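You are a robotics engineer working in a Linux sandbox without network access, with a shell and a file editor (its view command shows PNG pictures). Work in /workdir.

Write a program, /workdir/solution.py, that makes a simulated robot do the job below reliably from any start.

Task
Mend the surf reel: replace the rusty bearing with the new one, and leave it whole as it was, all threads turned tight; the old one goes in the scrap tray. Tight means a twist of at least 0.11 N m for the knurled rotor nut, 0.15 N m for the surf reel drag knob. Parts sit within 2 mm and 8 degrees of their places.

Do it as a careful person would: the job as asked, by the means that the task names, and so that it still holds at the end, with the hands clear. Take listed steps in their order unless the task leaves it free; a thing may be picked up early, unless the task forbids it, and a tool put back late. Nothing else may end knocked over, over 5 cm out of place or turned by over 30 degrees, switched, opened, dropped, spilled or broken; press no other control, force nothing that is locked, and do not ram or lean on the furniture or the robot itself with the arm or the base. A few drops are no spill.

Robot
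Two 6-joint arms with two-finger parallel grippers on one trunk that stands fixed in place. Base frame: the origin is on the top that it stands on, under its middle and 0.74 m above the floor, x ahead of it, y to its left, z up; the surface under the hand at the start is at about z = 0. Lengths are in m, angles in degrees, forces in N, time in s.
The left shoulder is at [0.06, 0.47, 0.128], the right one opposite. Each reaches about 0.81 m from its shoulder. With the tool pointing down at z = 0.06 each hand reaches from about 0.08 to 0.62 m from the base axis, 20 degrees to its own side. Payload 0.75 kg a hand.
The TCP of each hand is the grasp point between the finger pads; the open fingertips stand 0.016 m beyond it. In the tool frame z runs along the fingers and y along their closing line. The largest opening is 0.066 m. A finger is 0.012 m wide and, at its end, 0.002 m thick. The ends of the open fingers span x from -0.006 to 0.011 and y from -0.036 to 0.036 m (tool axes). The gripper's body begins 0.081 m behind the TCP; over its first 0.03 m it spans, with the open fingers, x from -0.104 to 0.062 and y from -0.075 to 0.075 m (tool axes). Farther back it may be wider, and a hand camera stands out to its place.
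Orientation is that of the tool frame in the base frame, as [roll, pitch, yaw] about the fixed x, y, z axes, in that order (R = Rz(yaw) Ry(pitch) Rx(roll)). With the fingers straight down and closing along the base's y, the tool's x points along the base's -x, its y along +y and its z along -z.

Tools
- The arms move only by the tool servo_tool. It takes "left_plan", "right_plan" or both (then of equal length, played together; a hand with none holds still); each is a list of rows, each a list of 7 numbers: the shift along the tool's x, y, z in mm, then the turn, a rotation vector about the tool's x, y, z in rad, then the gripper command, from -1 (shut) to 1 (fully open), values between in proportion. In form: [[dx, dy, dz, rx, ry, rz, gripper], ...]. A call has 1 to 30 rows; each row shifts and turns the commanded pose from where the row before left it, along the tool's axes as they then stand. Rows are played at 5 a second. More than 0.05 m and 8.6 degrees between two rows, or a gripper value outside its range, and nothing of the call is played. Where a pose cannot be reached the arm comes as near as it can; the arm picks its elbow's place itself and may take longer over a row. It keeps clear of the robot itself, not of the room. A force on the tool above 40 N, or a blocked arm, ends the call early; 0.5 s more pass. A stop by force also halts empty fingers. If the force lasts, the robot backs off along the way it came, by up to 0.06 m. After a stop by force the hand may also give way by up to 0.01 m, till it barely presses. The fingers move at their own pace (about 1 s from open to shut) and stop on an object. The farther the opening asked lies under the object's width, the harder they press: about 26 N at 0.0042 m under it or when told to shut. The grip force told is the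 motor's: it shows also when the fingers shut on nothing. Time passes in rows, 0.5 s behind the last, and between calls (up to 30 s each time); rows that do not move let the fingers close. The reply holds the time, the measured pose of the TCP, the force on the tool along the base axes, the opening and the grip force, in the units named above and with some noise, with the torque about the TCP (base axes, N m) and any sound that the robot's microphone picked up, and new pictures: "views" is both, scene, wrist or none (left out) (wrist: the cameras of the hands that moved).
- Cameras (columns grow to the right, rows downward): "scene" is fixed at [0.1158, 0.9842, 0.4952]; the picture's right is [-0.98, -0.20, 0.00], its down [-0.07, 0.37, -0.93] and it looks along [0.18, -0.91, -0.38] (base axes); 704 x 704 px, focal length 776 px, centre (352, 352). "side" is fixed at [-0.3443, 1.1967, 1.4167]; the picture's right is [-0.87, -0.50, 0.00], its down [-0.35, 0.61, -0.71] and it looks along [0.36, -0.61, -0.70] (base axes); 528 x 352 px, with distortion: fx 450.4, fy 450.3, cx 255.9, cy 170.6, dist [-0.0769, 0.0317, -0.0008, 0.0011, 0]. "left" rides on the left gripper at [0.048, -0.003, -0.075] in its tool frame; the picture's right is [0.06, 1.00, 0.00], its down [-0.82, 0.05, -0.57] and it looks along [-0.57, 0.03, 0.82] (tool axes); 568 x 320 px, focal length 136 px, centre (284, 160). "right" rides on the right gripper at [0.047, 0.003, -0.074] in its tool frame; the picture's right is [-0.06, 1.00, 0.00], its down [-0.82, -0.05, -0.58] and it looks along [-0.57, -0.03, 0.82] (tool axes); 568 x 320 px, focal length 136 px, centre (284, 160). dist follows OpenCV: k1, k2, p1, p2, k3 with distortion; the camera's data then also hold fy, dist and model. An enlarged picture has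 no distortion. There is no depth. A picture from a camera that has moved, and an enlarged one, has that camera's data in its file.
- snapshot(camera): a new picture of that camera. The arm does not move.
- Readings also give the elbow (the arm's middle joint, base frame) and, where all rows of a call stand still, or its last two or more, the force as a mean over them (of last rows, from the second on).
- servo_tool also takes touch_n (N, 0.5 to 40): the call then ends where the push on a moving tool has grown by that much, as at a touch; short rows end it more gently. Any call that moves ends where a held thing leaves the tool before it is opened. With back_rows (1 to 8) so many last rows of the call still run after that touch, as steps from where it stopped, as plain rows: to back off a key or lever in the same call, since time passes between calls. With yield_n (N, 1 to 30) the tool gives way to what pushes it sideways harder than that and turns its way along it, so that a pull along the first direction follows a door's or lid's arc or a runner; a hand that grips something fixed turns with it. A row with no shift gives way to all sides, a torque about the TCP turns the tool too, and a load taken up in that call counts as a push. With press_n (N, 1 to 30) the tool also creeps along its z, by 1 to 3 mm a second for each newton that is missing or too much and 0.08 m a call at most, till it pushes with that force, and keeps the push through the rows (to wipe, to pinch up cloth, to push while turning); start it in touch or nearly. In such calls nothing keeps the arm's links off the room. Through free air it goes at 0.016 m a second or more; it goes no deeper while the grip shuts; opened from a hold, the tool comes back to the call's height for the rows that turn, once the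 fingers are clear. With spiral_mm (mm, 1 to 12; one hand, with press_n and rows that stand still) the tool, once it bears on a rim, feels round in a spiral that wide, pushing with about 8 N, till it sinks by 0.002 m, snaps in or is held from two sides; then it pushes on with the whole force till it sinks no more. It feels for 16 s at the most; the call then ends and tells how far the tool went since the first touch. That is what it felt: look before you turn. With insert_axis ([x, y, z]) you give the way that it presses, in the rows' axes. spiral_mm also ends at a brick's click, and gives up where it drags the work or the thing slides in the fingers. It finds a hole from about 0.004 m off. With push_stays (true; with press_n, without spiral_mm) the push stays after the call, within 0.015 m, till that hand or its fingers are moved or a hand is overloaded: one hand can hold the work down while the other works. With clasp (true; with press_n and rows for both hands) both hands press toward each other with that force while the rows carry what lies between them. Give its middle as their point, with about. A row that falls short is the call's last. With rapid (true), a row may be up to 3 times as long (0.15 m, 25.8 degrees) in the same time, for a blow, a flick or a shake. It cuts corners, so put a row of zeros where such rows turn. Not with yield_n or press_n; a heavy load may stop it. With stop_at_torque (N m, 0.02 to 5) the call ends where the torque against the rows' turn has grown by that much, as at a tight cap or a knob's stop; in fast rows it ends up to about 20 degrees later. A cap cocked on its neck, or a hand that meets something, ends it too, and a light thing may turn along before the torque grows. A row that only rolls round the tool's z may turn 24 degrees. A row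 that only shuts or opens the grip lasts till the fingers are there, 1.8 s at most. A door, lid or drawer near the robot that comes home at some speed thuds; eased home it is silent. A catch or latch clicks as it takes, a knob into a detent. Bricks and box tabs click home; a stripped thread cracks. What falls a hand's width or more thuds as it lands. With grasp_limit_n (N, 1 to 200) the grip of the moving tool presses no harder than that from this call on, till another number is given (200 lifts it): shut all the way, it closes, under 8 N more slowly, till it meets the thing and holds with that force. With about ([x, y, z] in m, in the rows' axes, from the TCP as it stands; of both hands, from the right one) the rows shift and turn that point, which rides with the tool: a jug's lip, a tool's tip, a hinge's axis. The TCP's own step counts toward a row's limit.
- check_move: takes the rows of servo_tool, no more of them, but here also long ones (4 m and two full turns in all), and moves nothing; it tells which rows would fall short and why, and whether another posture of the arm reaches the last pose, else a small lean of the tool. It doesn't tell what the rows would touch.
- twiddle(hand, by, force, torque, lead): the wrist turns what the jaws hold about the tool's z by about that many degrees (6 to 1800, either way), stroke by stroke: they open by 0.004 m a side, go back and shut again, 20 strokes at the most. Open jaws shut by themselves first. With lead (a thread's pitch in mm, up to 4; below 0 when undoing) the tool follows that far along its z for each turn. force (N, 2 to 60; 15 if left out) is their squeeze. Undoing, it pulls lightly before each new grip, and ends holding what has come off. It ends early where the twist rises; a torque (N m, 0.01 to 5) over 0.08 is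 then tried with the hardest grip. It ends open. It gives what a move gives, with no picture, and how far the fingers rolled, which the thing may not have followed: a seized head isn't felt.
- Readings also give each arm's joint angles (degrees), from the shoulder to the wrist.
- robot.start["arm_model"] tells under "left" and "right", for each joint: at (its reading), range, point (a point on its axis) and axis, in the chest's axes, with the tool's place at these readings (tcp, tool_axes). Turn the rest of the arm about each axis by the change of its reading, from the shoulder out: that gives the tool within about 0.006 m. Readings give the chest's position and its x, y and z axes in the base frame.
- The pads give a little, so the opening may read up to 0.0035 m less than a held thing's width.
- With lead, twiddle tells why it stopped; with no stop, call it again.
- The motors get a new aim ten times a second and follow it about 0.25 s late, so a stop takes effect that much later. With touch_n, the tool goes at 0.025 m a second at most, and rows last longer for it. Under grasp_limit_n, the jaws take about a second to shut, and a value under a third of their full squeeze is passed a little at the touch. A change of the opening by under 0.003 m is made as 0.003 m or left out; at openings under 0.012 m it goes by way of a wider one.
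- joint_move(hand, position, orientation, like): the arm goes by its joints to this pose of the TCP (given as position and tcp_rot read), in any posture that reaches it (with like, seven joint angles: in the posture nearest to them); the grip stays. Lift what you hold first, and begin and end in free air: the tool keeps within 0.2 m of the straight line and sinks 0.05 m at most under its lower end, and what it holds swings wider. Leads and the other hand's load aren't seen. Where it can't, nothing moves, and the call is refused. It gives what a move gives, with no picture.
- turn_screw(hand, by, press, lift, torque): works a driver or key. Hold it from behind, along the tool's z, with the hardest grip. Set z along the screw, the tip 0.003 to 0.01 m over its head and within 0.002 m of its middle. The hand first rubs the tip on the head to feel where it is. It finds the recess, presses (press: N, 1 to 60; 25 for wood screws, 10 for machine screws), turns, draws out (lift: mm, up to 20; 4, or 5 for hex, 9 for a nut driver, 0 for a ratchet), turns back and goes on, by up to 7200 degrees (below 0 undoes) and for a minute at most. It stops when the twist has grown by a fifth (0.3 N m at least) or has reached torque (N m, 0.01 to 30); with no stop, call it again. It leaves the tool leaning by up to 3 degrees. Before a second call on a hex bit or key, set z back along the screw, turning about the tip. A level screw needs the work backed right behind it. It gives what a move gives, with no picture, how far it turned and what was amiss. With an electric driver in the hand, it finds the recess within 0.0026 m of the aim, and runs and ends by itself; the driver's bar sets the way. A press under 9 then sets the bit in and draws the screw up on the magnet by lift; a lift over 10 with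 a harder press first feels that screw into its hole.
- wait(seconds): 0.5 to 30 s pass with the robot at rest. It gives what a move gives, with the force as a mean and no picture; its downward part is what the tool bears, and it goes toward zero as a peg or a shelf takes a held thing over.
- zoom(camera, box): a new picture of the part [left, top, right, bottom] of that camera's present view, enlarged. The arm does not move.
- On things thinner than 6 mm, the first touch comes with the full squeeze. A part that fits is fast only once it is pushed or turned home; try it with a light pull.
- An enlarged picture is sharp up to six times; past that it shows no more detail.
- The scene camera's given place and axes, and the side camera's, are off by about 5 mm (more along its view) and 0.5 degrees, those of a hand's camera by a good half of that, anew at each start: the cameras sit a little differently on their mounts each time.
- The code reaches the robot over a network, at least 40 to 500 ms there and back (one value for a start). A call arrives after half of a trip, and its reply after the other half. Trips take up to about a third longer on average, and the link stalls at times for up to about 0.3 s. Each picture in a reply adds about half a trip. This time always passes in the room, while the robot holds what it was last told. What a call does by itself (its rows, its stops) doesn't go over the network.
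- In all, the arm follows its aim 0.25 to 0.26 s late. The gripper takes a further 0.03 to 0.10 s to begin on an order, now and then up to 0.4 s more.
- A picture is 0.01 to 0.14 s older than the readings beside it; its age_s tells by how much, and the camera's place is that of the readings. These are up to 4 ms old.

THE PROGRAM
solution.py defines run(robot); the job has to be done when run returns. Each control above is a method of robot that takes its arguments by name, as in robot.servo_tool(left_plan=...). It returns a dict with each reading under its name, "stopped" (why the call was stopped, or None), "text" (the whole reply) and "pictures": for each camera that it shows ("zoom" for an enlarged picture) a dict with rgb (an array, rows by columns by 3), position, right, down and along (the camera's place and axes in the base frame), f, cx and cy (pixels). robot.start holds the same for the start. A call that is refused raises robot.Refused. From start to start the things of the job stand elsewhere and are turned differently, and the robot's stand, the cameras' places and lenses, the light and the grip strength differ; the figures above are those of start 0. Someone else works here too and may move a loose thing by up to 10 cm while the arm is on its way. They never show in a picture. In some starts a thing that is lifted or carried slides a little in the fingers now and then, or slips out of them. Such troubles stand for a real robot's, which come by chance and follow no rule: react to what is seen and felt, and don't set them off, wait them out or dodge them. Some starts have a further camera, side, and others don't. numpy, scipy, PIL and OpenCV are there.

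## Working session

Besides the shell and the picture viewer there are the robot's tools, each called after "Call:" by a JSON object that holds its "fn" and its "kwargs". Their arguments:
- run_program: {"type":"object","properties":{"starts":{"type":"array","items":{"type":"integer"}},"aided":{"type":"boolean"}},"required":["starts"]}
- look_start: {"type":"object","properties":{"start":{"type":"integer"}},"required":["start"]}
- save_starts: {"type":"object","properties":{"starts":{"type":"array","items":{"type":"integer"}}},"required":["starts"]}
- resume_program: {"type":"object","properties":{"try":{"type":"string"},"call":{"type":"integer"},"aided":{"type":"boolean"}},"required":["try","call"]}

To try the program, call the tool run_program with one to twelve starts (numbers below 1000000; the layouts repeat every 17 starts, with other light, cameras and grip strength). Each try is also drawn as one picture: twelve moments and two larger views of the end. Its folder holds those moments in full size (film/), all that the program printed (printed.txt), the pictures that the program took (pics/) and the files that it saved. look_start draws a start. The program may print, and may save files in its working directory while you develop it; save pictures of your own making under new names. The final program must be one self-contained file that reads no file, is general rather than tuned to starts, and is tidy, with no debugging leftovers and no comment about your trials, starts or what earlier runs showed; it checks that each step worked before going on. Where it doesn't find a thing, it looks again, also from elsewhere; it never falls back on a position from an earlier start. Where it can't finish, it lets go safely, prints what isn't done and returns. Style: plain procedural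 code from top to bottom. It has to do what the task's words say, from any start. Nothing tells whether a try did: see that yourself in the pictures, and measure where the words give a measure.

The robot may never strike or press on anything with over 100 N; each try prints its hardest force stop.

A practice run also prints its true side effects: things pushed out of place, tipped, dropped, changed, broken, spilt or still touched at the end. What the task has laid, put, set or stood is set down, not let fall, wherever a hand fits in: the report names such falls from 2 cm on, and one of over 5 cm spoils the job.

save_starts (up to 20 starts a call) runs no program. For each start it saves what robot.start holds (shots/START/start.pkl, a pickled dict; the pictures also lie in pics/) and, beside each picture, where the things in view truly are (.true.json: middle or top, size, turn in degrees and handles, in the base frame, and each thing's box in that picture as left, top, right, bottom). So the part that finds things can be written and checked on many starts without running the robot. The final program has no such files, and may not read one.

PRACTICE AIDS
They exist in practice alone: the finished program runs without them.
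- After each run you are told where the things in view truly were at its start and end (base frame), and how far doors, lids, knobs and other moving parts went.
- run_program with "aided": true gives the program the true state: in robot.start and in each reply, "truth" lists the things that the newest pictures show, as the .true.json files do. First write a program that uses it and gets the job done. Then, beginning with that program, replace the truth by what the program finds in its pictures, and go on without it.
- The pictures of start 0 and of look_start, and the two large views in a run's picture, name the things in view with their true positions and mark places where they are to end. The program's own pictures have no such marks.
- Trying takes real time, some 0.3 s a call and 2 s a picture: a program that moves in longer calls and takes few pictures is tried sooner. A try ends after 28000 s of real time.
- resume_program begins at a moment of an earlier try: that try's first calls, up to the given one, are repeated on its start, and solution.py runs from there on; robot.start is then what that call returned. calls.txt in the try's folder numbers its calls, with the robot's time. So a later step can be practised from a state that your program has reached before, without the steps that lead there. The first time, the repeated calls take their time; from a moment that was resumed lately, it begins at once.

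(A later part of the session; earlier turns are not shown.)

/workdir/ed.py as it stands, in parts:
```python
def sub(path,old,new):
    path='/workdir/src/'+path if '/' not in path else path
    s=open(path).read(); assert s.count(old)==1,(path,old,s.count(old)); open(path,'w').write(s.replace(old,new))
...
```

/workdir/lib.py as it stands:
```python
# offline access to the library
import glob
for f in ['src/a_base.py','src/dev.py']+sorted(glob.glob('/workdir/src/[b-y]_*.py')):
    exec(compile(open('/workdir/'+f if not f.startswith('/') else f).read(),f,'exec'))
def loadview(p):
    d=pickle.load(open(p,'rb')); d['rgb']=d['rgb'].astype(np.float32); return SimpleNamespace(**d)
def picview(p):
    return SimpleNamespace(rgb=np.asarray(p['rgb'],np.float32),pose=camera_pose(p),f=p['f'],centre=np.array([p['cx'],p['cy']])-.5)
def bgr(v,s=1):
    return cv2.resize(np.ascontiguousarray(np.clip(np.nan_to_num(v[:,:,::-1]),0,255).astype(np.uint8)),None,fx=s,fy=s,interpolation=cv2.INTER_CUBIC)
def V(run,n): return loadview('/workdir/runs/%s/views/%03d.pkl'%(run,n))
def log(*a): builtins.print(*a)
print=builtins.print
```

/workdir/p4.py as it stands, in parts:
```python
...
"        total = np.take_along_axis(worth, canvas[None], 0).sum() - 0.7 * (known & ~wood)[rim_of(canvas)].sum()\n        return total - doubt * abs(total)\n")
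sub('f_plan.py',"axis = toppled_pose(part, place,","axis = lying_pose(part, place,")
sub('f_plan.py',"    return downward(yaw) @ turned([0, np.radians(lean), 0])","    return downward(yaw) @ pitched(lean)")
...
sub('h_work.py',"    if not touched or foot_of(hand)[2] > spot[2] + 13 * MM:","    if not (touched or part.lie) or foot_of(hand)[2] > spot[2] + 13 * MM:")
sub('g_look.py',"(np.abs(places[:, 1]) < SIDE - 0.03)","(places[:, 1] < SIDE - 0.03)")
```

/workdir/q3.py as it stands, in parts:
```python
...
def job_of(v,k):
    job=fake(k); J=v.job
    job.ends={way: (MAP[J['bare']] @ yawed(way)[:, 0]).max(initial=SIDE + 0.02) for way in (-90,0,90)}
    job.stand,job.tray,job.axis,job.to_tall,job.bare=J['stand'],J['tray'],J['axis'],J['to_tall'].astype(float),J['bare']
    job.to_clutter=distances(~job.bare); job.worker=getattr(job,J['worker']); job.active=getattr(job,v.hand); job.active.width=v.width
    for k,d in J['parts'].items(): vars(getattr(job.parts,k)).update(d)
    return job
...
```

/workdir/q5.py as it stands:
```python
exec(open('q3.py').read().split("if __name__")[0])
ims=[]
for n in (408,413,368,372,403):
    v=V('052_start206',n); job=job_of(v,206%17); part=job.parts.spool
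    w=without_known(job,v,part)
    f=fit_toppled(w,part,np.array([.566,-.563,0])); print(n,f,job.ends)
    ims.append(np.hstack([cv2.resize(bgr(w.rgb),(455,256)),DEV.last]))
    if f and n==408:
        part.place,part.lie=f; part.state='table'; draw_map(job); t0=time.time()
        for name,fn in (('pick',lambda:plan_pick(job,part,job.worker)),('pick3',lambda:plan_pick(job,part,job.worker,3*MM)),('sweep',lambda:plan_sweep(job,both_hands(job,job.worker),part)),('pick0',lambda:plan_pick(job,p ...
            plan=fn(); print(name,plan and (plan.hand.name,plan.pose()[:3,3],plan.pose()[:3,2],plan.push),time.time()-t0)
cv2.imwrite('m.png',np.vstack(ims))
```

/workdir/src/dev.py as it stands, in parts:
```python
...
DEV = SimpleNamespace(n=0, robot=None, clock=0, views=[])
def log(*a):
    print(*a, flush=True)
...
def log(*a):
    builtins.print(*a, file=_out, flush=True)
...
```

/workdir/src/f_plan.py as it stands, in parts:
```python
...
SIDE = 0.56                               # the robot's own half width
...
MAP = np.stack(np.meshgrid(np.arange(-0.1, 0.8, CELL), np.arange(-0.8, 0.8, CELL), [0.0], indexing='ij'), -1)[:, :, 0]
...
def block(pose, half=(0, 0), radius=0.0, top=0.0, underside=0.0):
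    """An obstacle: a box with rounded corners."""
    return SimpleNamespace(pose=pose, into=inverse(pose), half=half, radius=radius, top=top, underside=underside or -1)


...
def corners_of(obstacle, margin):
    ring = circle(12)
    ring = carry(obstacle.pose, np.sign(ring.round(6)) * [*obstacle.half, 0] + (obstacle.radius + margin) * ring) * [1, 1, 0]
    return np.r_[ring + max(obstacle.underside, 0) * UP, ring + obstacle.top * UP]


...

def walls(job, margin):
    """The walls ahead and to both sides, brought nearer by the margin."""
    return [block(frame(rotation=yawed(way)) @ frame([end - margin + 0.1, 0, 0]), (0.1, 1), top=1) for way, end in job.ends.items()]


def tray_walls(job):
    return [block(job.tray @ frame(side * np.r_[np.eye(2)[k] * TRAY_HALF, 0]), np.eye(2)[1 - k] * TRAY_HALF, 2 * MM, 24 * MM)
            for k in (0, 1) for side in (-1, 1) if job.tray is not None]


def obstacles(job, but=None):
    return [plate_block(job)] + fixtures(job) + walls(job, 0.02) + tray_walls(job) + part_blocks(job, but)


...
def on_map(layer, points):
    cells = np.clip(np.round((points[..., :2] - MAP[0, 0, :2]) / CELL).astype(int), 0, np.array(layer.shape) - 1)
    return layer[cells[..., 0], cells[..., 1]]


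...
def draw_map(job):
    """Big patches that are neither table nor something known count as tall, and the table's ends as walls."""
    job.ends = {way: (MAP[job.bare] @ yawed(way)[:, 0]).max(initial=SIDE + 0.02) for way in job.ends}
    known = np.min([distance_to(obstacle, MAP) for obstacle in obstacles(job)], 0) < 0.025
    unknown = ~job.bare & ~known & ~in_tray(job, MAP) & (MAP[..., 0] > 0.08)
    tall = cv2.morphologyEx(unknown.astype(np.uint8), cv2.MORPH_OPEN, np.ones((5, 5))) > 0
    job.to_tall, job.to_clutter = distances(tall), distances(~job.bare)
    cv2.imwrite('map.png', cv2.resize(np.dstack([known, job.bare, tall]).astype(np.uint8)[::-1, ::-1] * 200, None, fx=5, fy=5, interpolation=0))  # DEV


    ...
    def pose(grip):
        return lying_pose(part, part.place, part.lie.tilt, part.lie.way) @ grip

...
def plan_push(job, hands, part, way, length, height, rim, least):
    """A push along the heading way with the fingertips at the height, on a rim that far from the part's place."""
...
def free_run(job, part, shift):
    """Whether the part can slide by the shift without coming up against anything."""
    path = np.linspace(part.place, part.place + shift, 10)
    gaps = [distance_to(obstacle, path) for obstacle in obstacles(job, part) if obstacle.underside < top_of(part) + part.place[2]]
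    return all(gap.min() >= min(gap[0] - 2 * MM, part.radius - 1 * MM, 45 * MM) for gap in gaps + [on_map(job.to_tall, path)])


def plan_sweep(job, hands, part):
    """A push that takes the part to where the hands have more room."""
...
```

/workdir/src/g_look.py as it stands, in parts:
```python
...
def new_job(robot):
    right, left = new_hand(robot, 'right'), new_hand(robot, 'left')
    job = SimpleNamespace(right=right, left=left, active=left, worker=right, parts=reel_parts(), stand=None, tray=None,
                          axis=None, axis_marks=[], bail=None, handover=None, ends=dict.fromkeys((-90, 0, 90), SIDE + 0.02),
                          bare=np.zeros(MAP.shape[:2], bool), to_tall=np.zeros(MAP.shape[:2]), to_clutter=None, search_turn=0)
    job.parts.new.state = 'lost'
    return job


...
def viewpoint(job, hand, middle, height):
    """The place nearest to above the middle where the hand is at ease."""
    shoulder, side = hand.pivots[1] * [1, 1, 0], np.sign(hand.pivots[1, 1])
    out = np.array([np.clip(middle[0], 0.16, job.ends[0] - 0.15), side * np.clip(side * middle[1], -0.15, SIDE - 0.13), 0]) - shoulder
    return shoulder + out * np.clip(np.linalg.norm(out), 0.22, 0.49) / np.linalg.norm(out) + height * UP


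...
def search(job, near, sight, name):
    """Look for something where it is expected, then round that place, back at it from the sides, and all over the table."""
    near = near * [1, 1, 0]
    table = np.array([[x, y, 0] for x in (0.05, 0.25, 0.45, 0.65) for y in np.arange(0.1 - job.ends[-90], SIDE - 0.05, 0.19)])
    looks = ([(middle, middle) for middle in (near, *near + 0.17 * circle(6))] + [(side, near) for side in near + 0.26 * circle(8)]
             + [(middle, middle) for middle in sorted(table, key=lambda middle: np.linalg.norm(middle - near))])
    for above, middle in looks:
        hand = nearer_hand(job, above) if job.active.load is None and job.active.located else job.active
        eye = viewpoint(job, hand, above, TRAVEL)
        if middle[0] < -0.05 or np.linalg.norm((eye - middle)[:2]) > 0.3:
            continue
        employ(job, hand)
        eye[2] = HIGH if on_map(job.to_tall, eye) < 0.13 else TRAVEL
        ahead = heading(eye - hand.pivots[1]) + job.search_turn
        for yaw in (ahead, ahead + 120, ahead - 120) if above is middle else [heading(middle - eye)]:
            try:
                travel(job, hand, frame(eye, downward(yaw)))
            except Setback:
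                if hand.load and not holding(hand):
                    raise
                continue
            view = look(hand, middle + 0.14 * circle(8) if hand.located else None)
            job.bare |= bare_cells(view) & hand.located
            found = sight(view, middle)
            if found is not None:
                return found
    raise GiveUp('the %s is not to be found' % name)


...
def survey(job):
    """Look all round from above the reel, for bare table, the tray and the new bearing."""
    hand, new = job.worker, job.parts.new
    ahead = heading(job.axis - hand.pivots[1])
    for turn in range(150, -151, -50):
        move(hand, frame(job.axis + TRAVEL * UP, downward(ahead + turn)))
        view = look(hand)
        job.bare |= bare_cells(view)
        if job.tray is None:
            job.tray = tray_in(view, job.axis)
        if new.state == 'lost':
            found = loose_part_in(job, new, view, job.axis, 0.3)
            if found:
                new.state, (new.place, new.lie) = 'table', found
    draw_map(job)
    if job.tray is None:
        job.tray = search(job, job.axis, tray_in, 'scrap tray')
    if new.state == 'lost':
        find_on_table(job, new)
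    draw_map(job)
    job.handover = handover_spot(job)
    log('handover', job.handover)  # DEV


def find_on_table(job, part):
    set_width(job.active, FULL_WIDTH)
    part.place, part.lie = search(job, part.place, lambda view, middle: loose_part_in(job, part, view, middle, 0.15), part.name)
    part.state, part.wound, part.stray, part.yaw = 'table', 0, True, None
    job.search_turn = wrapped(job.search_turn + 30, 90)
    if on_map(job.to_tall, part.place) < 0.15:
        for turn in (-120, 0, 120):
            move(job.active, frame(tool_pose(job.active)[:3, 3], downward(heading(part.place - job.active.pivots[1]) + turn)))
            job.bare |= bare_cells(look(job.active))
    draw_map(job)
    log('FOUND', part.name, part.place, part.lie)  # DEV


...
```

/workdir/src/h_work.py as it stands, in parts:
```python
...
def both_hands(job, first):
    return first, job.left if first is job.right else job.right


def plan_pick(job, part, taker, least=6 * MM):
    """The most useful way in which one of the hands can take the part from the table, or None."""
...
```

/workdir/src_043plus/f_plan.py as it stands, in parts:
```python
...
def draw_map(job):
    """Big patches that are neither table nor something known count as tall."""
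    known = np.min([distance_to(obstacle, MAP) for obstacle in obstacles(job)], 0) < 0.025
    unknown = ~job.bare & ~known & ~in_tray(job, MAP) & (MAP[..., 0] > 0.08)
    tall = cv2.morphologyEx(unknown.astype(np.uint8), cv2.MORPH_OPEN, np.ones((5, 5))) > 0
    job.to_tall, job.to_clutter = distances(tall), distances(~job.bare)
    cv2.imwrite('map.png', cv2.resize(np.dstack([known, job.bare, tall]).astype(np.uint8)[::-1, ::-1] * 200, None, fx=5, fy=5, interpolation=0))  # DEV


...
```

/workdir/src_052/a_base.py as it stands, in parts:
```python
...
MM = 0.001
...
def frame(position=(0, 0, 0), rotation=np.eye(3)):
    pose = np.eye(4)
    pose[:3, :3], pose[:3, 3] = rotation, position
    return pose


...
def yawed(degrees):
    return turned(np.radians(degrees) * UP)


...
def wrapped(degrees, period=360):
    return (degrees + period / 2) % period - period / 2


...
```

View /workdir/m.png

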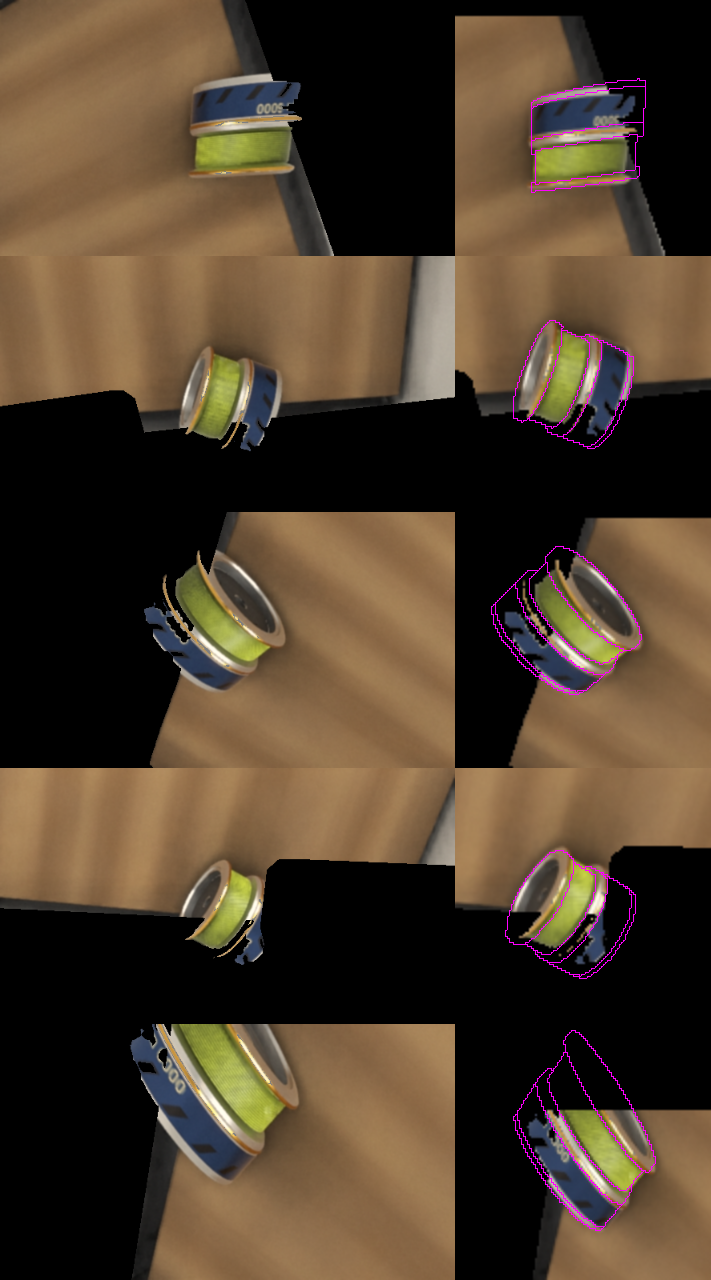

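```bash
cd /workdir && cat > q6.py <<'E'
exec(open('lib.py').read())
import os
for d in sorted(glob.glob('runs/05[12]_*')+glob.glob('runs/048_*')):
    fs=sorted(glob.glob(d+'/views/*.pkl'))
    out=[]
    for f in (fs[22],fs[-1]):
        J=loadview(f).job; b=J['bare']; ax=J['axis']
        for way in (0,-90):
            s=np.sort(MAP[b]@yawed(way)[:,0]); a=ax@yawed(way)[:,0]
            out.append('%.2f %.2f %.2f |'%tuple(s[[-1,-6,-15]]-a))
    print(d[5:],ax[:2].round(2),*out)
E
python3 q6.py; grep -rn "wall" runs/052_start218/printed.txt | head -3
```

```text
048_start100 [0.18 0.02] 0.45 0.45 0.45 | 0.59 0.58 0.56 | 0.45 0.45 0.45 | 0.59 0.58 0.56 |
048_start101 [ 0.19 -0.03] 0.47 0.46 0.46 | 0.60 0.58 0.57 | 0.47 0.46 0.46 | 0.60 0.58 0.57 |
048_start102 [0.24 0.02] 0.47 0.45 0.45 | 0.60 0.59 0.58 | 0.47 0.45 0.45 | 0.60 0.59 0.58 |
048_start103 [ 0.29 -0.18] 0.45 0.45 0.45 | 0.59 0.59 0.57 | 0.46 0.46 0.46 | 0.59 0.59 0.58 |
048_start104 [0.24 0.02] 0.46 0.45 0.45 | 0.59 0.59 0.58 | 0.46 0.45 0.45 | 0.59 0.59 0.58 |
048_start105 [ 0.3  -0.09] 0.47 0.46 0.46 | 0.59 0.59 0.57 | 0.47 0.46 0.46 | 0.59 0.59 0.57 |
048_start106 [ 0.29 -0.08] 0.45 0.45 0.44 | 0.60 0.60 0.59 | 0.45 0.45 0.44 | 0.60 0.60 0.59 |
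048_start107 [0.24 0.02] 0.46 0.45 0.45 | 0.60 0.59 0.59 | 0.46 0.45 0.45 | 0.60 0.59 0.59 |
048_start108 [ 0.29 -0.08] 0.49 0.45 0.44 | 0.60 0.60 0.59 | 0.49 0.45 0.44 | 0.60 0.60 0.59 |
048_start109 [0.29 0.02] 0.45 0.45 0.45 | 0.60 0.60 0.59 | 0.45 0.45 0.45 | 0.60 0.60 0.59 |
048_start110 [ 0.19 -0.08] 0.45 0.45 0.45 | 0.60 0.59 0.58 | 0.45 0.45 0.45 | 0.60 0.59 0.58 |
048_start111 [0.29 0.02] 0.45 0.45 0.45 | 0.61 0.61 0.60 | 0.45 0.45 0.45 | 0.61 0.61 0.60 |
051_start200 [ 0.24 -0.08] 0.44 0.44 0.44 | 0.60 0.60 0.59 | 0.46 0.46 0.45 | 0.60 0.60 0.60 |
051_start201 [0.18 0.02] 0.48 0.48 0.47 | 0.56 0.55 0.54 | 0.50 0.49 0.48 | 0.65 0.65 0.64 |
051_start202 [0.18 0.02] 0.45 0.45 0.45 | 0.59 0.58 0.57 | 0.45 0.45 0.45 | 0.59 0.58 0.57 |
051_start203 [ 0.18 -0.03] 0.48 0.48 0.47 | 0.61 0.61 0.60 | 0.48 0.48 0.47 | 0.61 0.61 0.60 |
051_start204 [0.24 0.02] 0.46 0.45 0.45 | 0.61 0.60 0.59 | 0.48 0.48 0.46 | 0.61 0.61 0.60 |
051_start205 [ 0.29 -0.18] 0.46 0.46 0.45 | 0.59 0.59 0.58 | 0.46 0.46 0.45 | 0.60 0.60 0.59 |
051_start206 [0.24 0.02] 0.45 0.45 0.44 | 0.60 0.59 0.58 | 0.54 0.50 0.49 | 0.61 0.61 0.60 |
051_start207 [ 0.3  -0.09] 0.47 0.46 0.46 | 0.58 0.58 0.57 | 0.47 0.46 0.46 | 0.58 0.58 0.57 |
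051_start208 [ 0.28 -0.08] 0.45 0.45 0.45 | 0.60 0.60 0.59 | 0.46 0.46 0.46 | 0.60 0.60 0.59 |
051_start209 [0.24 0.02] 0.45 0.45 0.45 | 0.60 0.60 0.59 | 0.47 0.45 0.45 | 0.60 0.60 0.59 |
051_start210 [ 0.29 -0.08] 0.44 0.44 0.44 | 0.60 0.60 0.59 | 0.46 0.46 0.46 | 0.60 0.60 0.60 |
051_start211 [0.29 0.02] 0.45 0.45 0.45 | 0.61 0.61 0.59 | 0.45 0.45 0.45 | 0.61 0.61 0.61 |
052_start206 [0.24 0.02] 0.45 0.45 0.44 | 0.60 0.59 0.59 | 0.52 0.46 0.46 | 0.63 0.61 0.61 |
052_start208 [ 0.29 -0.08] 0.45 0.45 0.44 | 0.60 0.60 0.59 | 0.50 0.45 0.45 | 0.60 0.60 0.59 |
052_start210 [ 0.29 -0.08] 0.50 0.44 0.44 | 0.60 0.60 0.59 | 0.50 0.46 0.45 | 0.60 0.60 0.59 |
052_start212 [ 0.19 -0.08] 0.49 0.45 0.45 | 0.60 0.59 0.59 | 0.49 0.46 0.46 | 0.60 0.59 0.59 |
052_start213 [0.29 0.02] 0.45 0.45 0.45 | 0.60 0.60 0.60 | 0.45 0.45 0.45 | 0.60 0.60 0.60 |
052_start214 [ 0.19 -0.08] 0.46 0.46 0.45 | 0.60 0.59 0.59 | 0.46 0.46 0.46 | 0.60 0.59 0.59 |
052_start215 [ 0.29 -0.03] 0.46 0.46 0.45 | 0.60 0.59 0.58 | 0.46 0.46 0.45 | 0.62 0.61 0.61 |
052_start216 [ 0.24 -0.08] 0.45 0.45 0.45 | 0.60 0.59 0.58 | 0.45 0.45 0.45 | 0.60 0.59 0.58 |
052_start217 [ 0.24 -0.08] 0.44 0.44 0.43 | 0.60 0.59 0.58 | 0.44 0.44 0.43 | 0.60 0.60 0.59 |
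052_start218 [0.18 0.01] 0.48 0.47 0.47 | 0.57 0.56 0.55 | 0.48 0.47 0.47 | 0.62 0.61 0.61 |
052_start219 [0.18 0.02] 0.45 0.45 0.45 | 0.60 0.58 0.56 | 0.46 0.46 0.46 | 0.60 0.60 0.60 |
052_start220 [ 0.19 -0.03] 0.47 0.47 0.46 | 0.61 0.60 0.59 | 0.49 0.48 0.48 | 0.61 0.61 0.60 |
```

```bash
cd /workdir && cat > e.py <<'E'
from ed import *
sub('f_plan.py','''    """Big patches that are neither table nor something known count as tall, and the table's ends as walls."""
    job.ends = {way: (MAP[job.bare] @ yawed(way)[:, 0]).max(initial=SIDE + 0.02) for way in job.ends}
''','''    """Big patches that are neither table nor something known count as tall."""
''')
sub('f_plan.py','''def walls(job, margin):
    """The walls ahead and to both sides, brought nearer by the margin."""
    return [block(frame(rotation=yawed(way)) @ frame([end - margin + 0.1, 0, 0]), (0.1, 1), top=1) for way, end in job.ends.items()]
''','''def walls(job):
    """The table's ends, ahead and to both sides, count as walls."""
    return [block(frame(rotation=yawed(way)) @ frame([end + 0.1, 0, 0]), (0.1, 1), top=1) for way, end in job.ends.items()]
''')
sub('f_plan.py','walls(job, 0.02)','walls(job)')
sub('g_look.py','walls(job, 0.02)','walls(job)')
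sub('g_look.py','ends=dict.fromkeys((-90, 0, 90), SIDE + 0.02),','ends=dict.fromkeys((-90, 0, 90), SIDE),')
sub('g_look.py','job.ends[0] - 0.15','job.ends[0] - 0.13')
sub('g_look.py','np.arange(0.1 - job.ends[-90],','np.arange(0.08 - job.ends[-90],')
sub('g_look.py','''                new.state, (new.place, new.lie) = 'table', found
    draw_map(job)''','''                new.state, (new.place, new.lie) = 'table', found
    for way in job.ends:
        job.ends[way] = max(np.sort((MAP @ yawed(way)[:, 0]) * job.bare, axis=None)[-6] - 0.015, SIDE)
    draw_map(job)''')
sub('/workdir/q3.py',"job.ends={way: (MAP[J['bare']] @ yawed(way)[:, 0]).max(initial=SIDE + 0.02) for way in (-90,0,90)}","job.ends=J.get('ends') or {0:J['axis'][0]+.435,-90:.575-J['axis'][1],90:.77}")
E
python3 e.py; python3 q5.py; sed -n 1,266p src/b_arm.py
```

```text
toppled spool 0 tint 0.44 wood 0.06 known 0.71 clear 1.00 [ 562.2 -562.2   -0.5] [ 92. 158.]
408 (array([ 0.5622, -0.5622, -0.0005]), namespace(tilt=92, way=np.float64(157.5))) {0: np.float64(0.6751159644575867), -90: np.float64(0.550711994213409), 90: 0.77}
pick None 0.5000391006469727
pick3 None 1.0004572868347168
sweep None 1.5199766159057617
pick0 ('right', array([ 0.5543, -0.5589,  0.0354]), array([ 0.543 , -0.2249, -0.809 ]), None) 1.6392505168914795
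toppled spool 0 tint 0.38 wood 0.07 known 0.62 clear 1.00 [ 560.5 -563.4   -0.9] [ 92. 156.]
413 None {0: np.float64(0.6751159644575867), -90: np.float64(0.550711994213409), 90: 0.77}
toppled spool 0 tint 0.24 wood 0.07 known 0.51 clear 1.00 [ 562.2 -572.4    0. ] [ 92. 154.]
368 None {0: np.float64(0.6751159644575867), -90: np.float64(0.550711994213409), 90: 0.77}
toppled spool 0 tint 0.21 wood 0.06 known 0.41 clear 0.82 [ 562.1 -574.     0.5] [ 92. 161.]
372 None {0: np.float64(0.6751159644575867), -90: np.float64(0.550711994213409), 90: 0.77}
toppled spool 0 tint 0.30 wood 0.05 known 0.50 clear 0.92 [ 561.2 -562.9    0.5] [ 92. 156.]
403 None {0: np.float64(0.6751159644575867), -90: np.float64(0.550711994213409), 90: 0.77}
# ---------------------------------------------------------------- arms

JOINTS = [0, 1, 3, 4, 5, 6]
PLAY = np.radians([0.10, 0.70, 0.32, 0.15, 0.22, 0.12])   # half the friction band of each joint
FULL_WIDTH = 66 * MM
TIP, TOUCH = 16 * MM, 17.3 * MM                           # fingertips beyond the TCP, as seen and as felt
WRIST = np.array([0, 0, -0.2])                            # in the tool's frame
ARM_LENGTH, REACH = 0.606, 0.594                          # from the shoulder to the wrist
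WRIST_BEND = np.radians([15, 119])
ELBOW_ROOM = 0.03                                         # how far an elbow may stand out sideways behind its shoulder


def new_hand(robot, name):
    model, chest = robot.start['arm_model'][name], np.array(robot.start['chest position'])
    axes = np.array(model['axis'])[JOINTS]
    hand = SimpleNamespace(
        robot=robot, name=name, grip=1.0, offsets=np.zeros(6), way=np.zeros(6), sag=np.zeros(6), located=False,
        load=None, hold=None, span=None, play=PLAY,
        zero=np.radians(model['at'])[JOINTS], limits=np.radians(model['range'])[JOINTS],
        pivots=np.array(model['point'])[JOINTS] + chest, axes=axes / np.linalg.norm(axes, axis=1)[:, None],
        tool=frame(model['tcp'] + chest, Rotation.from_matrix(np.transpose(model['tool_axes'])).as_matrix()))
    hand.sense = np.sign(hand.axes[5] @ hand.tool[:3, 2])
    note(hand, robot.start)
    hand.sent = hand.joints.copy()
    hand.first_picture = robot.start['pictures'][name]
    hand.told_mount = inverse(forward(hand, hand.joints)[0]) @ camera_pose(hand.first_picture)
    hand.mount, hand.balance = hand.told_mount, white_balance(hand.first_picture)
    return hand


def forward(hand, joints):
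    """Tool pose, Jacobian and joint places at these joint angles."""
    pose, pivots, axes = np.eye(4), np.zeros((6, 3)), np.zeros((6, 3))
    for j in range(6):
        pivots[j], axes[j] = carry(pose, hand.pivots[j]), pose[:3, :3] @ hand.axes[j]
        turn = turned(hand.axes[j] * (joints[j] - hand.zero[j]))
        pose = pose @ frame(hand.pivots[j] - turn @ hand.pivots[j], turn)
    pose = pose @ hand.tool
    return pose, np.r_[np.cross(axes, pose[:3, 3] - pivots).T, axes.T], pivots


def solve(hand, goal, joints):
    """Joint angles near the given ones that put the tool at the goal, or None."""
    for _ in range(30):
        pose, jacobian, _ = forward(hand, joints)
        miss = gap(pose, goal)
        if np.abs(miss).max() < 1e-5:
            return joints
        step = np.linalg.solve(jacobian.T @ jacobian + 1e-7 * np.eye(6), jacobian.T @ miss)
        joints = joints + step * min(1, 0.4 / np.abs(step).max())
    return None


def note(hand, reply):
    """Take over the readings of a reply."""
    read = frame(reply[hand.name + '_position'],
                 Rotation.from_euler('xyz', reply[hand.name + '_tcp_rot'], degrees=True).as_matrix())
    coarse = np.radians(reply[hand.name + '_joint angles'])[JOINTS]
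    fine = solve(hand, read, coarse)
    hand.joints = fine if fine is not None and np.abs(fine - coarse).max() < 0.01 else coarse
    hand.width = reply[hand.name + '_grip_width']
    hand.reply = reply


def tool_pose(hand):
    """Where the tool truly is, as far as the pictures have told."""
    return forward(hand, hand.joints + hand.offsets)[0]


def holding(hand):
    return hand.load is not None and abs(hand.width - hand.span) < 2.5 * MM


def play(hand, rows, **options):
    """Play rows. False if they ended at the torque asked for; any other stop ends the step that asked for them."""
    for first in range(0, len(rows), 30):
        plan = [[float(v) for v in row] for row in rows[first:first + 30]]
        try:
            note(hand, hand.robot.servo_tool(**{hand.name + '_plan': plan}, **options))
            trouble = hand.reply['stopped'] or 'short by' in hand.reply['text'] and 'the arm fell short'
        except hand.robot.Refused as refusal:
            trouble = str(refusal)
        if trouble and 'torque grew' in trouble:
            hand.sent = np.r_[hand.sent[:5], hand.joints[5]]
            return False
        if trouble:
            show('STOPPED', hand)  # DEV
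            hand.sent, hand.way = hand.joints.copy(), np.zeros(6)
            if 'left the tool' in trouble:
                hand.span = np.inf
            raise Setback(trouble)
        if hand.load and not holding(hand):
            raise Setback('the %s slipped out' % hand.load.name)
    return True


def still(hand, count=1):
    return [[0] * 6 + [hand.grip]] * count


def command(hand, aims, rest=1, wiggle=0):
    """Send the motors through these joint angles, after each twisting to and fro by the wiggle."""
    rows = []
    for aim in aims:
        step = inverse(forward(hand, hand.sent)[0]) @ forward(hand, aim)[0]
        rows.append([*step[:3, 3] / MM, *turn_of(step[:3, :3]), hand.grip])
        rows += [[0, 0, 0, 0, 0, np.radians(twist), hand.grip] for twist in (wiggle, -wiggle) if wiggle]
        hand.sent, wiggle = aim, -wiggle
    play(hand, rows + still(hand, rest))


def lead(hand, path):
    """Aims that take the joints through the path, each led by its friction band where it turns round."""
    lag, turning_point, aims = hand.sent - hand.joints, hand.joints.copy(), []
    for joints in path:
        moved = np.abs(joints - turning_point) > np.radians(0.04)
        way = np.where(moved, np.sign(joints - turning_point), hand.way)
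        lag += (way - hand.way) * hand.play
        turning_point[moved], hand.way = joints[moved], way
        aims.append(joints + lag)
    return aims


def relax(hand):
    """Stop pushing on whatever the tool touches."""
    hand.way = np.zeros(6)
    command(hand, [hand.joints + hand.sag])


def roll(hand, degrees, sink=0.0, **options):
    """Turn about the tool's own axis, clockwise from above, and advance along it."""
    count = int(abs(degrees) / 23) + 1
    goal = forward(hand, hand.sent)[0] @ frame([0, 0, sink], yawed(degrees))
    hand.sent = solve(hand, goal, hand.sent + np.radians([0, 0, 0, 0, 0, hand.sense * degrees]))
    return play(hand, [[0, 0, sink / MM / count, 0, 0, np.radians(degrees / count), hand.grip]] * count, **options)


def stretch(hand, pose):
    return np.linalg.norm(carry(pose, WRIST) - hand.pivots[1])


def at_ease(hand, pose):
    """Whether the arm takes the pose neither stretched out nor folded back, with its wrist bent down but not to the stop."""
    arm, outward = carry(pose, WRIST) - hand.pivots[1], yawed(heading(pose[:3, 3] - hand.pivots[1]))[:, 0]
    length = np.linalg.norm(arm)
    if length > REACH or arm @ outward < 0.13:
        return False
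    across = yawed(heading(arm))[:, 1]
    bend = turned(np.arccos(length / ARM_LENGTH) * across)
    upper_arm, forearm = bend.T @ arm / length, bend @ arm / length
    sticks_out = upper_arm @ outward < 0 and upper_arm[1] * np.sign(hand.pivots[1, 1]) * ARM_LENGTH / 2 > ELBOW_ROOM
    return not sticks_out and np.cross(forearm, pose[:3, 2]) @ across > np.sin(WRIST_BEND[0]) and forearm @ pose[:3, 2] > np.cos(WRIST_BEND[1])


def within_reach(hand, pose):
    """The pose, kept off the shoulder and pointed from or toward it as far as the arm needs to get there."""
    out = (pose[:3, 3] - hand.pivots[1]) * [1, 1, 0]
    place = pose[:3, 3] + out * max((0.14 + 0.34 * pose[2, 3]) / np.linalg.norm(out) - 1, 0)
    axis = -yawed(heading(out))[:, 1]
    leaned = (frame(place, turned(np.radians(lean) * axis) @ pose[:3, :3]) for lean in sorted(np.arange(-60, 80, 0.5), key=abs))
    return next((choice for choice in leaned if at_ease(hand, choice)), frame(place, pose[:3, :3]))


def line_to(hand, goal, stride):
    """Joint path that takes the tool straight to the goal."""
    start, joints = tool_pose(hand), hand.joints + hand.offsets
    way = gap(start, goal)
    end = posture_for(hand, within_reach(hand, goal))
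    if end is None:
        raise Setback('the %s hand cannot reach %s' % (hand.name, goal[:3, 3].round(3)))
    turn = wrapped(heading(goal[:3, 1]) - heading(start[:3, 1]))
    turn += 360 * round((np.degrees((end - joints) @ forward(hand, joints)[1][5]) - turn) / 360)
    lean = turn_of(yawed(-turn) @ goal[:3, :3] @ start[:3, :3].T)
    count = int(np.ceil(max(np.linalg.norm(way[:3]) / stride, np.hypot(turn, np.degrees(np.linalg.norm(lean))) / 6.2, 1)))
    poses = [start] + [within_reach(hand, frame(start[:3, 3] + share * way[:3], yawed(share * turn) @ turned(share * lean) @ start[:3, :3]))
                       for share in np.arange(1, count + 1) / count]
    path = []
    for before, after in zip(poses, poses[1:]):
        step = gap(before, after)
        pieces = int(max(np.linalg.norm(step[:3]) / 0.04, np.linalg.norm(step[3:]) / np.radians(6.4))) + 1
        for share in np.arange(1, pieces + 1) / pieces:
            joints = solve(hand, nudged(before, share * step), joints)
            if joints is None:
                raise Setback('the %s hand finds no way to %s' % (hand.name, goal[:3, 3].round(3)))
            path.append(joints - hand.offsets)
    return path


def posture_for(hand, goal):
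    """The elbow-up joint angles for the goal, or None."""
    swing = heading(carry(goal, WRIST) - hand.pivots[1])
    turn = wrapped(swing - heading(goal[:3, 1]) + 90)
    return solve(hand, goal, np.radians([hand.axes[0, 2] * swing, 10, 70, 0, 100, hand.sense * turn]))


def move(hand, goal, stride=0.035, rest=1):
    command(hand, lead(hand, line_to(hand, goal, stride)), rest)


def settle(hand, goal, across=0.5 * MM, height=1.5 * MM, tilt=0.8, tries=8):
    """Close in on a nearby goal; the sticky wrist is left alone while the tilt is good enough."""
    goal = within_reach(hand, goal)
    for attempt in range(tries + 1):
        pose, jacobian, _ = forward(hand, hand.joints + hand.offsets)
        miss = gap(pose, goal)
        askew = np.degrees(np.linalg.norm(miss[3:5])) > tilt or np.degrees(abs(miss[5])) > 1.5
        level = abs(miss[2]) < height
        if np.linalg.norm(miss[:2]) < across and level and not askew:
            hand.sag = hand.sent - hand.joints - hand.way * hand.play
            log('settled', attempt, (miss[:3] / MM).round(1), np.degrees(miss[3:]).round(1))  # DEV
            return True
        if attempt == tries:
            break
        step = np.zeros(6)
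        if askew:
            step = np.linalg.solve(jacobian, miss)
        else:
            weight = np.array([1, 1, 0.15 if level else 1])
            lever = jacobian[:3, :3] * weight[:, None]
            step[:3] = np.linalg.solve(lever.T @ lever + np.diag([1e-5, 2e-3 if level else 1e-4, 1e-4]),
                                       lever.T @ (miss[:3] * weight))
        step *= min(1, np.radians(2.5) / np.abs(step).max())
        wanted, way = hand.joints + step, hand.way
        command(hand, lead(hand, [wanted]))
        overshoot = (hand.joints - wanted) * hand.way * (hand.way * way < 0)
        hand.play = np.clip(hand.play - np.where(overshoot > 0, 0.3, 0.1) * overshoot, 0.4 * PLAY, 1.2 * PLAY)
        log('     step', np.degrees(step[:3]).round(2), np.degrees(overshoot[:3]).round(2), np.degrees(hand.play).round(2))  # DEV
    log('NOT settled', (miss[:3] / MM).round(1), np.degrees(miss[3:]).round(1))  # DEV
    return False


def slide(hand, goal, stride=1.5 * MM, push=5.0, lag=4.5 * MM, wiggle=0):
    """Go to the goal in short steps. False where something holds the tool back."""
    path = line_to(hand, goal, stride)
    aims = lead(hand, path)
    places = [forward(hand, joints)[0][:3, 3] for joints in [hand.joints] + path]
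    way, behind = (places[-1] - places[0]) / np.linalg.norm(places[-1] - places[0]), 0.0
    for first in range(0, len(path), 2):
        command(hand, aims[first:first + 2], 1, wiggle)
        before, behind = behind, (places[min(first + 2, len(path))] - forward(hand, hand.joints)[0][:3, 3]) @ way
        force = -way @ hand.reply[hand.name + '_wrist_force']
        log('   slide z %.1f behind %.1f force %.1f' % (tool_pose(hand)[2, 3] / MM, behind / MM, force), (gap(goal, tool_pose(hand))[:2] / MM).round(1), np.degrees(tool_pose(hand)[:2, 2]).round(1))  # DEV
        if behind > lag or force > push * (1 if behind - before > stride / 2 else 1.8):
            return False
    return True


def dip(hand, depth):
    """Lower the tool by the shoulder alone, so that no other joint slips and takes it aside."""
    joints = hand.joints + hand.offsets
    slide(hand, forward(hand, joints - np.eye(6)[1] * depth / forward(hand, joints)[1][2, 1])[0], 1.2 * MM)


def set_width(hand, width):
    hand.grip = float(np.clip(2 * width / FULL_WIDTH - 1, -1, 1))
    play(hand, still(hand))


def tool_yaw(hand):
    return heading(tool_pose(hand)[:3, 1]) - 90


def wrist_angle(hand):
    return hand.sense * np.degrees(hand.joints[5])
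```

```bash
cd /workdir && cat > e.py <<'E'
from ed import *
sub('f_plan.py',"frame([end + 0.1, 0, 0]), (0.1, 1), top=1)","frame([end + 0.1, 0, 0]), (0, 1), 0.1, 1)")
sub('g_look.py',"corners_of(wall, 0) for wall in walls(job)","corners_of(wall, -0.02) for wall in walls(job)")
sub('g_look.py',"[-6] - 0.015, SIDE)","[-6] - 0.01, SIDE)")
sub('/workdir/q3.py',"-90:.575-J","-90:.585-J")
E
python3 e.py; python3 q5.py
```

```text
toppled spool 0 tint 0.52 wood 0.06 known 0.84 clear 0.86 [ 562.2 -562.1   -0.5] [ 92. 159.]
408 (array([ 0.5622, -0.5621, -0.0005]), namespace(tilt=92, way=np.float64(159.3))) {0: np.float64(0.6751159644575867), -90: np.float64(0.560711994213409), 90: 0.77}
pick None 0.45240283012390137
pick3 None 0.91597580909729
sweep None 1.454637050628662
pick0 None 1.9168775081634521
toppled spool 0 tint 0.50 wood 0.11 known 0.81 clear 0.91 [ 560.4 -563.     0. ] [ 92. 150.]
413 (array([ 0.5604, -0.563 ,  0.    ]), namespace(tilt=92, way=np.float64(150.0))) {0: np.float64(0.6751159644575867), -90: np.float64(0.560711994213409), 90: 0.77}
toppled spool 0 tint 0.42 wood 0.10 known 0.74 clear 0.99 [ 562.2 -573.3    0. ] [ 92. 156.]
368 (array([ 0.5623, -0.5733,  0.    ]), namespace(tilt=92, way=np.float64(155.7))) {0: np.float64(0.6751159644575867), -90: np.float64(0.560711994213409), 90: 0.77}
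toppled spool 0 tint 0.35 wood 0.09 known 0.58 clear 0.84 [ 560.4 -575.1    0. ] [ 92. 154.]
372 None {0: np.float64(0.6751159644575867), -90: np.float64(0.560711994213409), 90: 0.77}
toppled spool 0 tint 0.37 wood 0.06 known 0.61 clear 0.92 [ 561.2 -562.9    0.5] [ 92. 156.]
403 None {0: np.float64(0.6751159644575867), -90: np.float64(0.560711994213409), 90: 0.77}
```

```bash
cd /workdir && cat > q5.py <<'E'
exec(open('q3.py').read().split("if __name__")[0])
v=V('052_start206',408); job=job_of(v,206%17); part=job.parts.spool
part.place,part.lie=np.array([ 0.5622, -0.5621, -0.0005]), SimpleNamespace(tilt=92, way=159.); part.state='table'
for e in (.592,.6):
  job.ends[-90]=e; draw_map(job); t0=time.time(); print(on_map(job.to_tall,part.place))
  for name,fn in (('pick',lambda:plan_pick(job,part,job.worker)),('pick3',lambda:plan_pick(job,part,job.worker,3*MM)),('sweep',lambda:plan_sweep(job,both_hands(job,job.worker),part)),('pick0',lambda:plan_pick(job,part,job.worker,0))):
    plan=fn(); print(name,plan and (plan.hand.name,plan.pose()[:3,3],plan.pose()[:3,2],plan.push),time.time()-t0)
  for way in (180,170,160,150,135,20,30):
    plan=plan_push(job,both_hands(job,job.right),part,way,.09,.012,part.radius,3*MM); print(way,free_run(job,part,.09*yawed(way)[:,0]),plan and (plan.hand.name,plan.pose()[:3,3],plan.pose()[:3,2]))
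E
python3 q5.py
```

```text
0.685
pick None 0.4581174850463867
pick3 ('right', array([ 0.5576, -0.5539,  0.0342]), array([ 0.1311, -0.8057, -0.5777]), None) 0.5984289646148682
sweep None 1.12062668800354
pick0 ('right', array([ 0.5557, -0.5552,  0.034 ]), array([ 0.3515, -0.7057, -0.6152]), None) 1.2281732559204102
180 True None
170 True None
160 True None
150 True None
135 True None
20 False None
30 True None
0.685
pick ('right', array([ 0.5553, -0.556 ,  0.0346]), array([ 0.3966, -0.5962, -0.698 ]), None) 0.10666251182556152
pick3 ('right', array([ 0.5549, -0.557 ,  0.0351]), array([ 0.4455, -0.4747, -0.7591]), None) 0.21592307090759277
sweep None 0.6940653324127197
pick0 ('right', array([ 0.5549, -0.557 ,  0.0351]), array([ 0.4455, -0.4747, -0.7591]), None) 0.8048539161682129
180 True None
170 True None
160 True None
150 True None
135 True None
20 False None
30 True None
```

```bash
cd /workdir && cat > e.py <<'E'
from ed import *
sub('g_look.py',"""    job.search_turn = wrapped(job.search_turn + 30, 90)
""","""    job.search_turn = wrapped(job.search_turn + 30, 90)
    for way in job.ends:    # a wall can only stand behind the part
        job.ends[way] = max(job.ends[way], part.place @ yawed(way)[:, 0] + min(part.radius, 0.03))
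""")
E
python3 e.py; cp y2.py y6.py; cat >> y6.py <<'E'
_check_bail = check_bail
def check_bail(job, rotor):
    if not hasattr(DEV, 'forced') and DEV.rng.random() < 0.35:
        job.bail += 11; log('DROP (forced bail)')
    DEV.forced = True
    _check_bail(job, rotor)
E
./mk.sh y6.py
```

```text
(no output)
```

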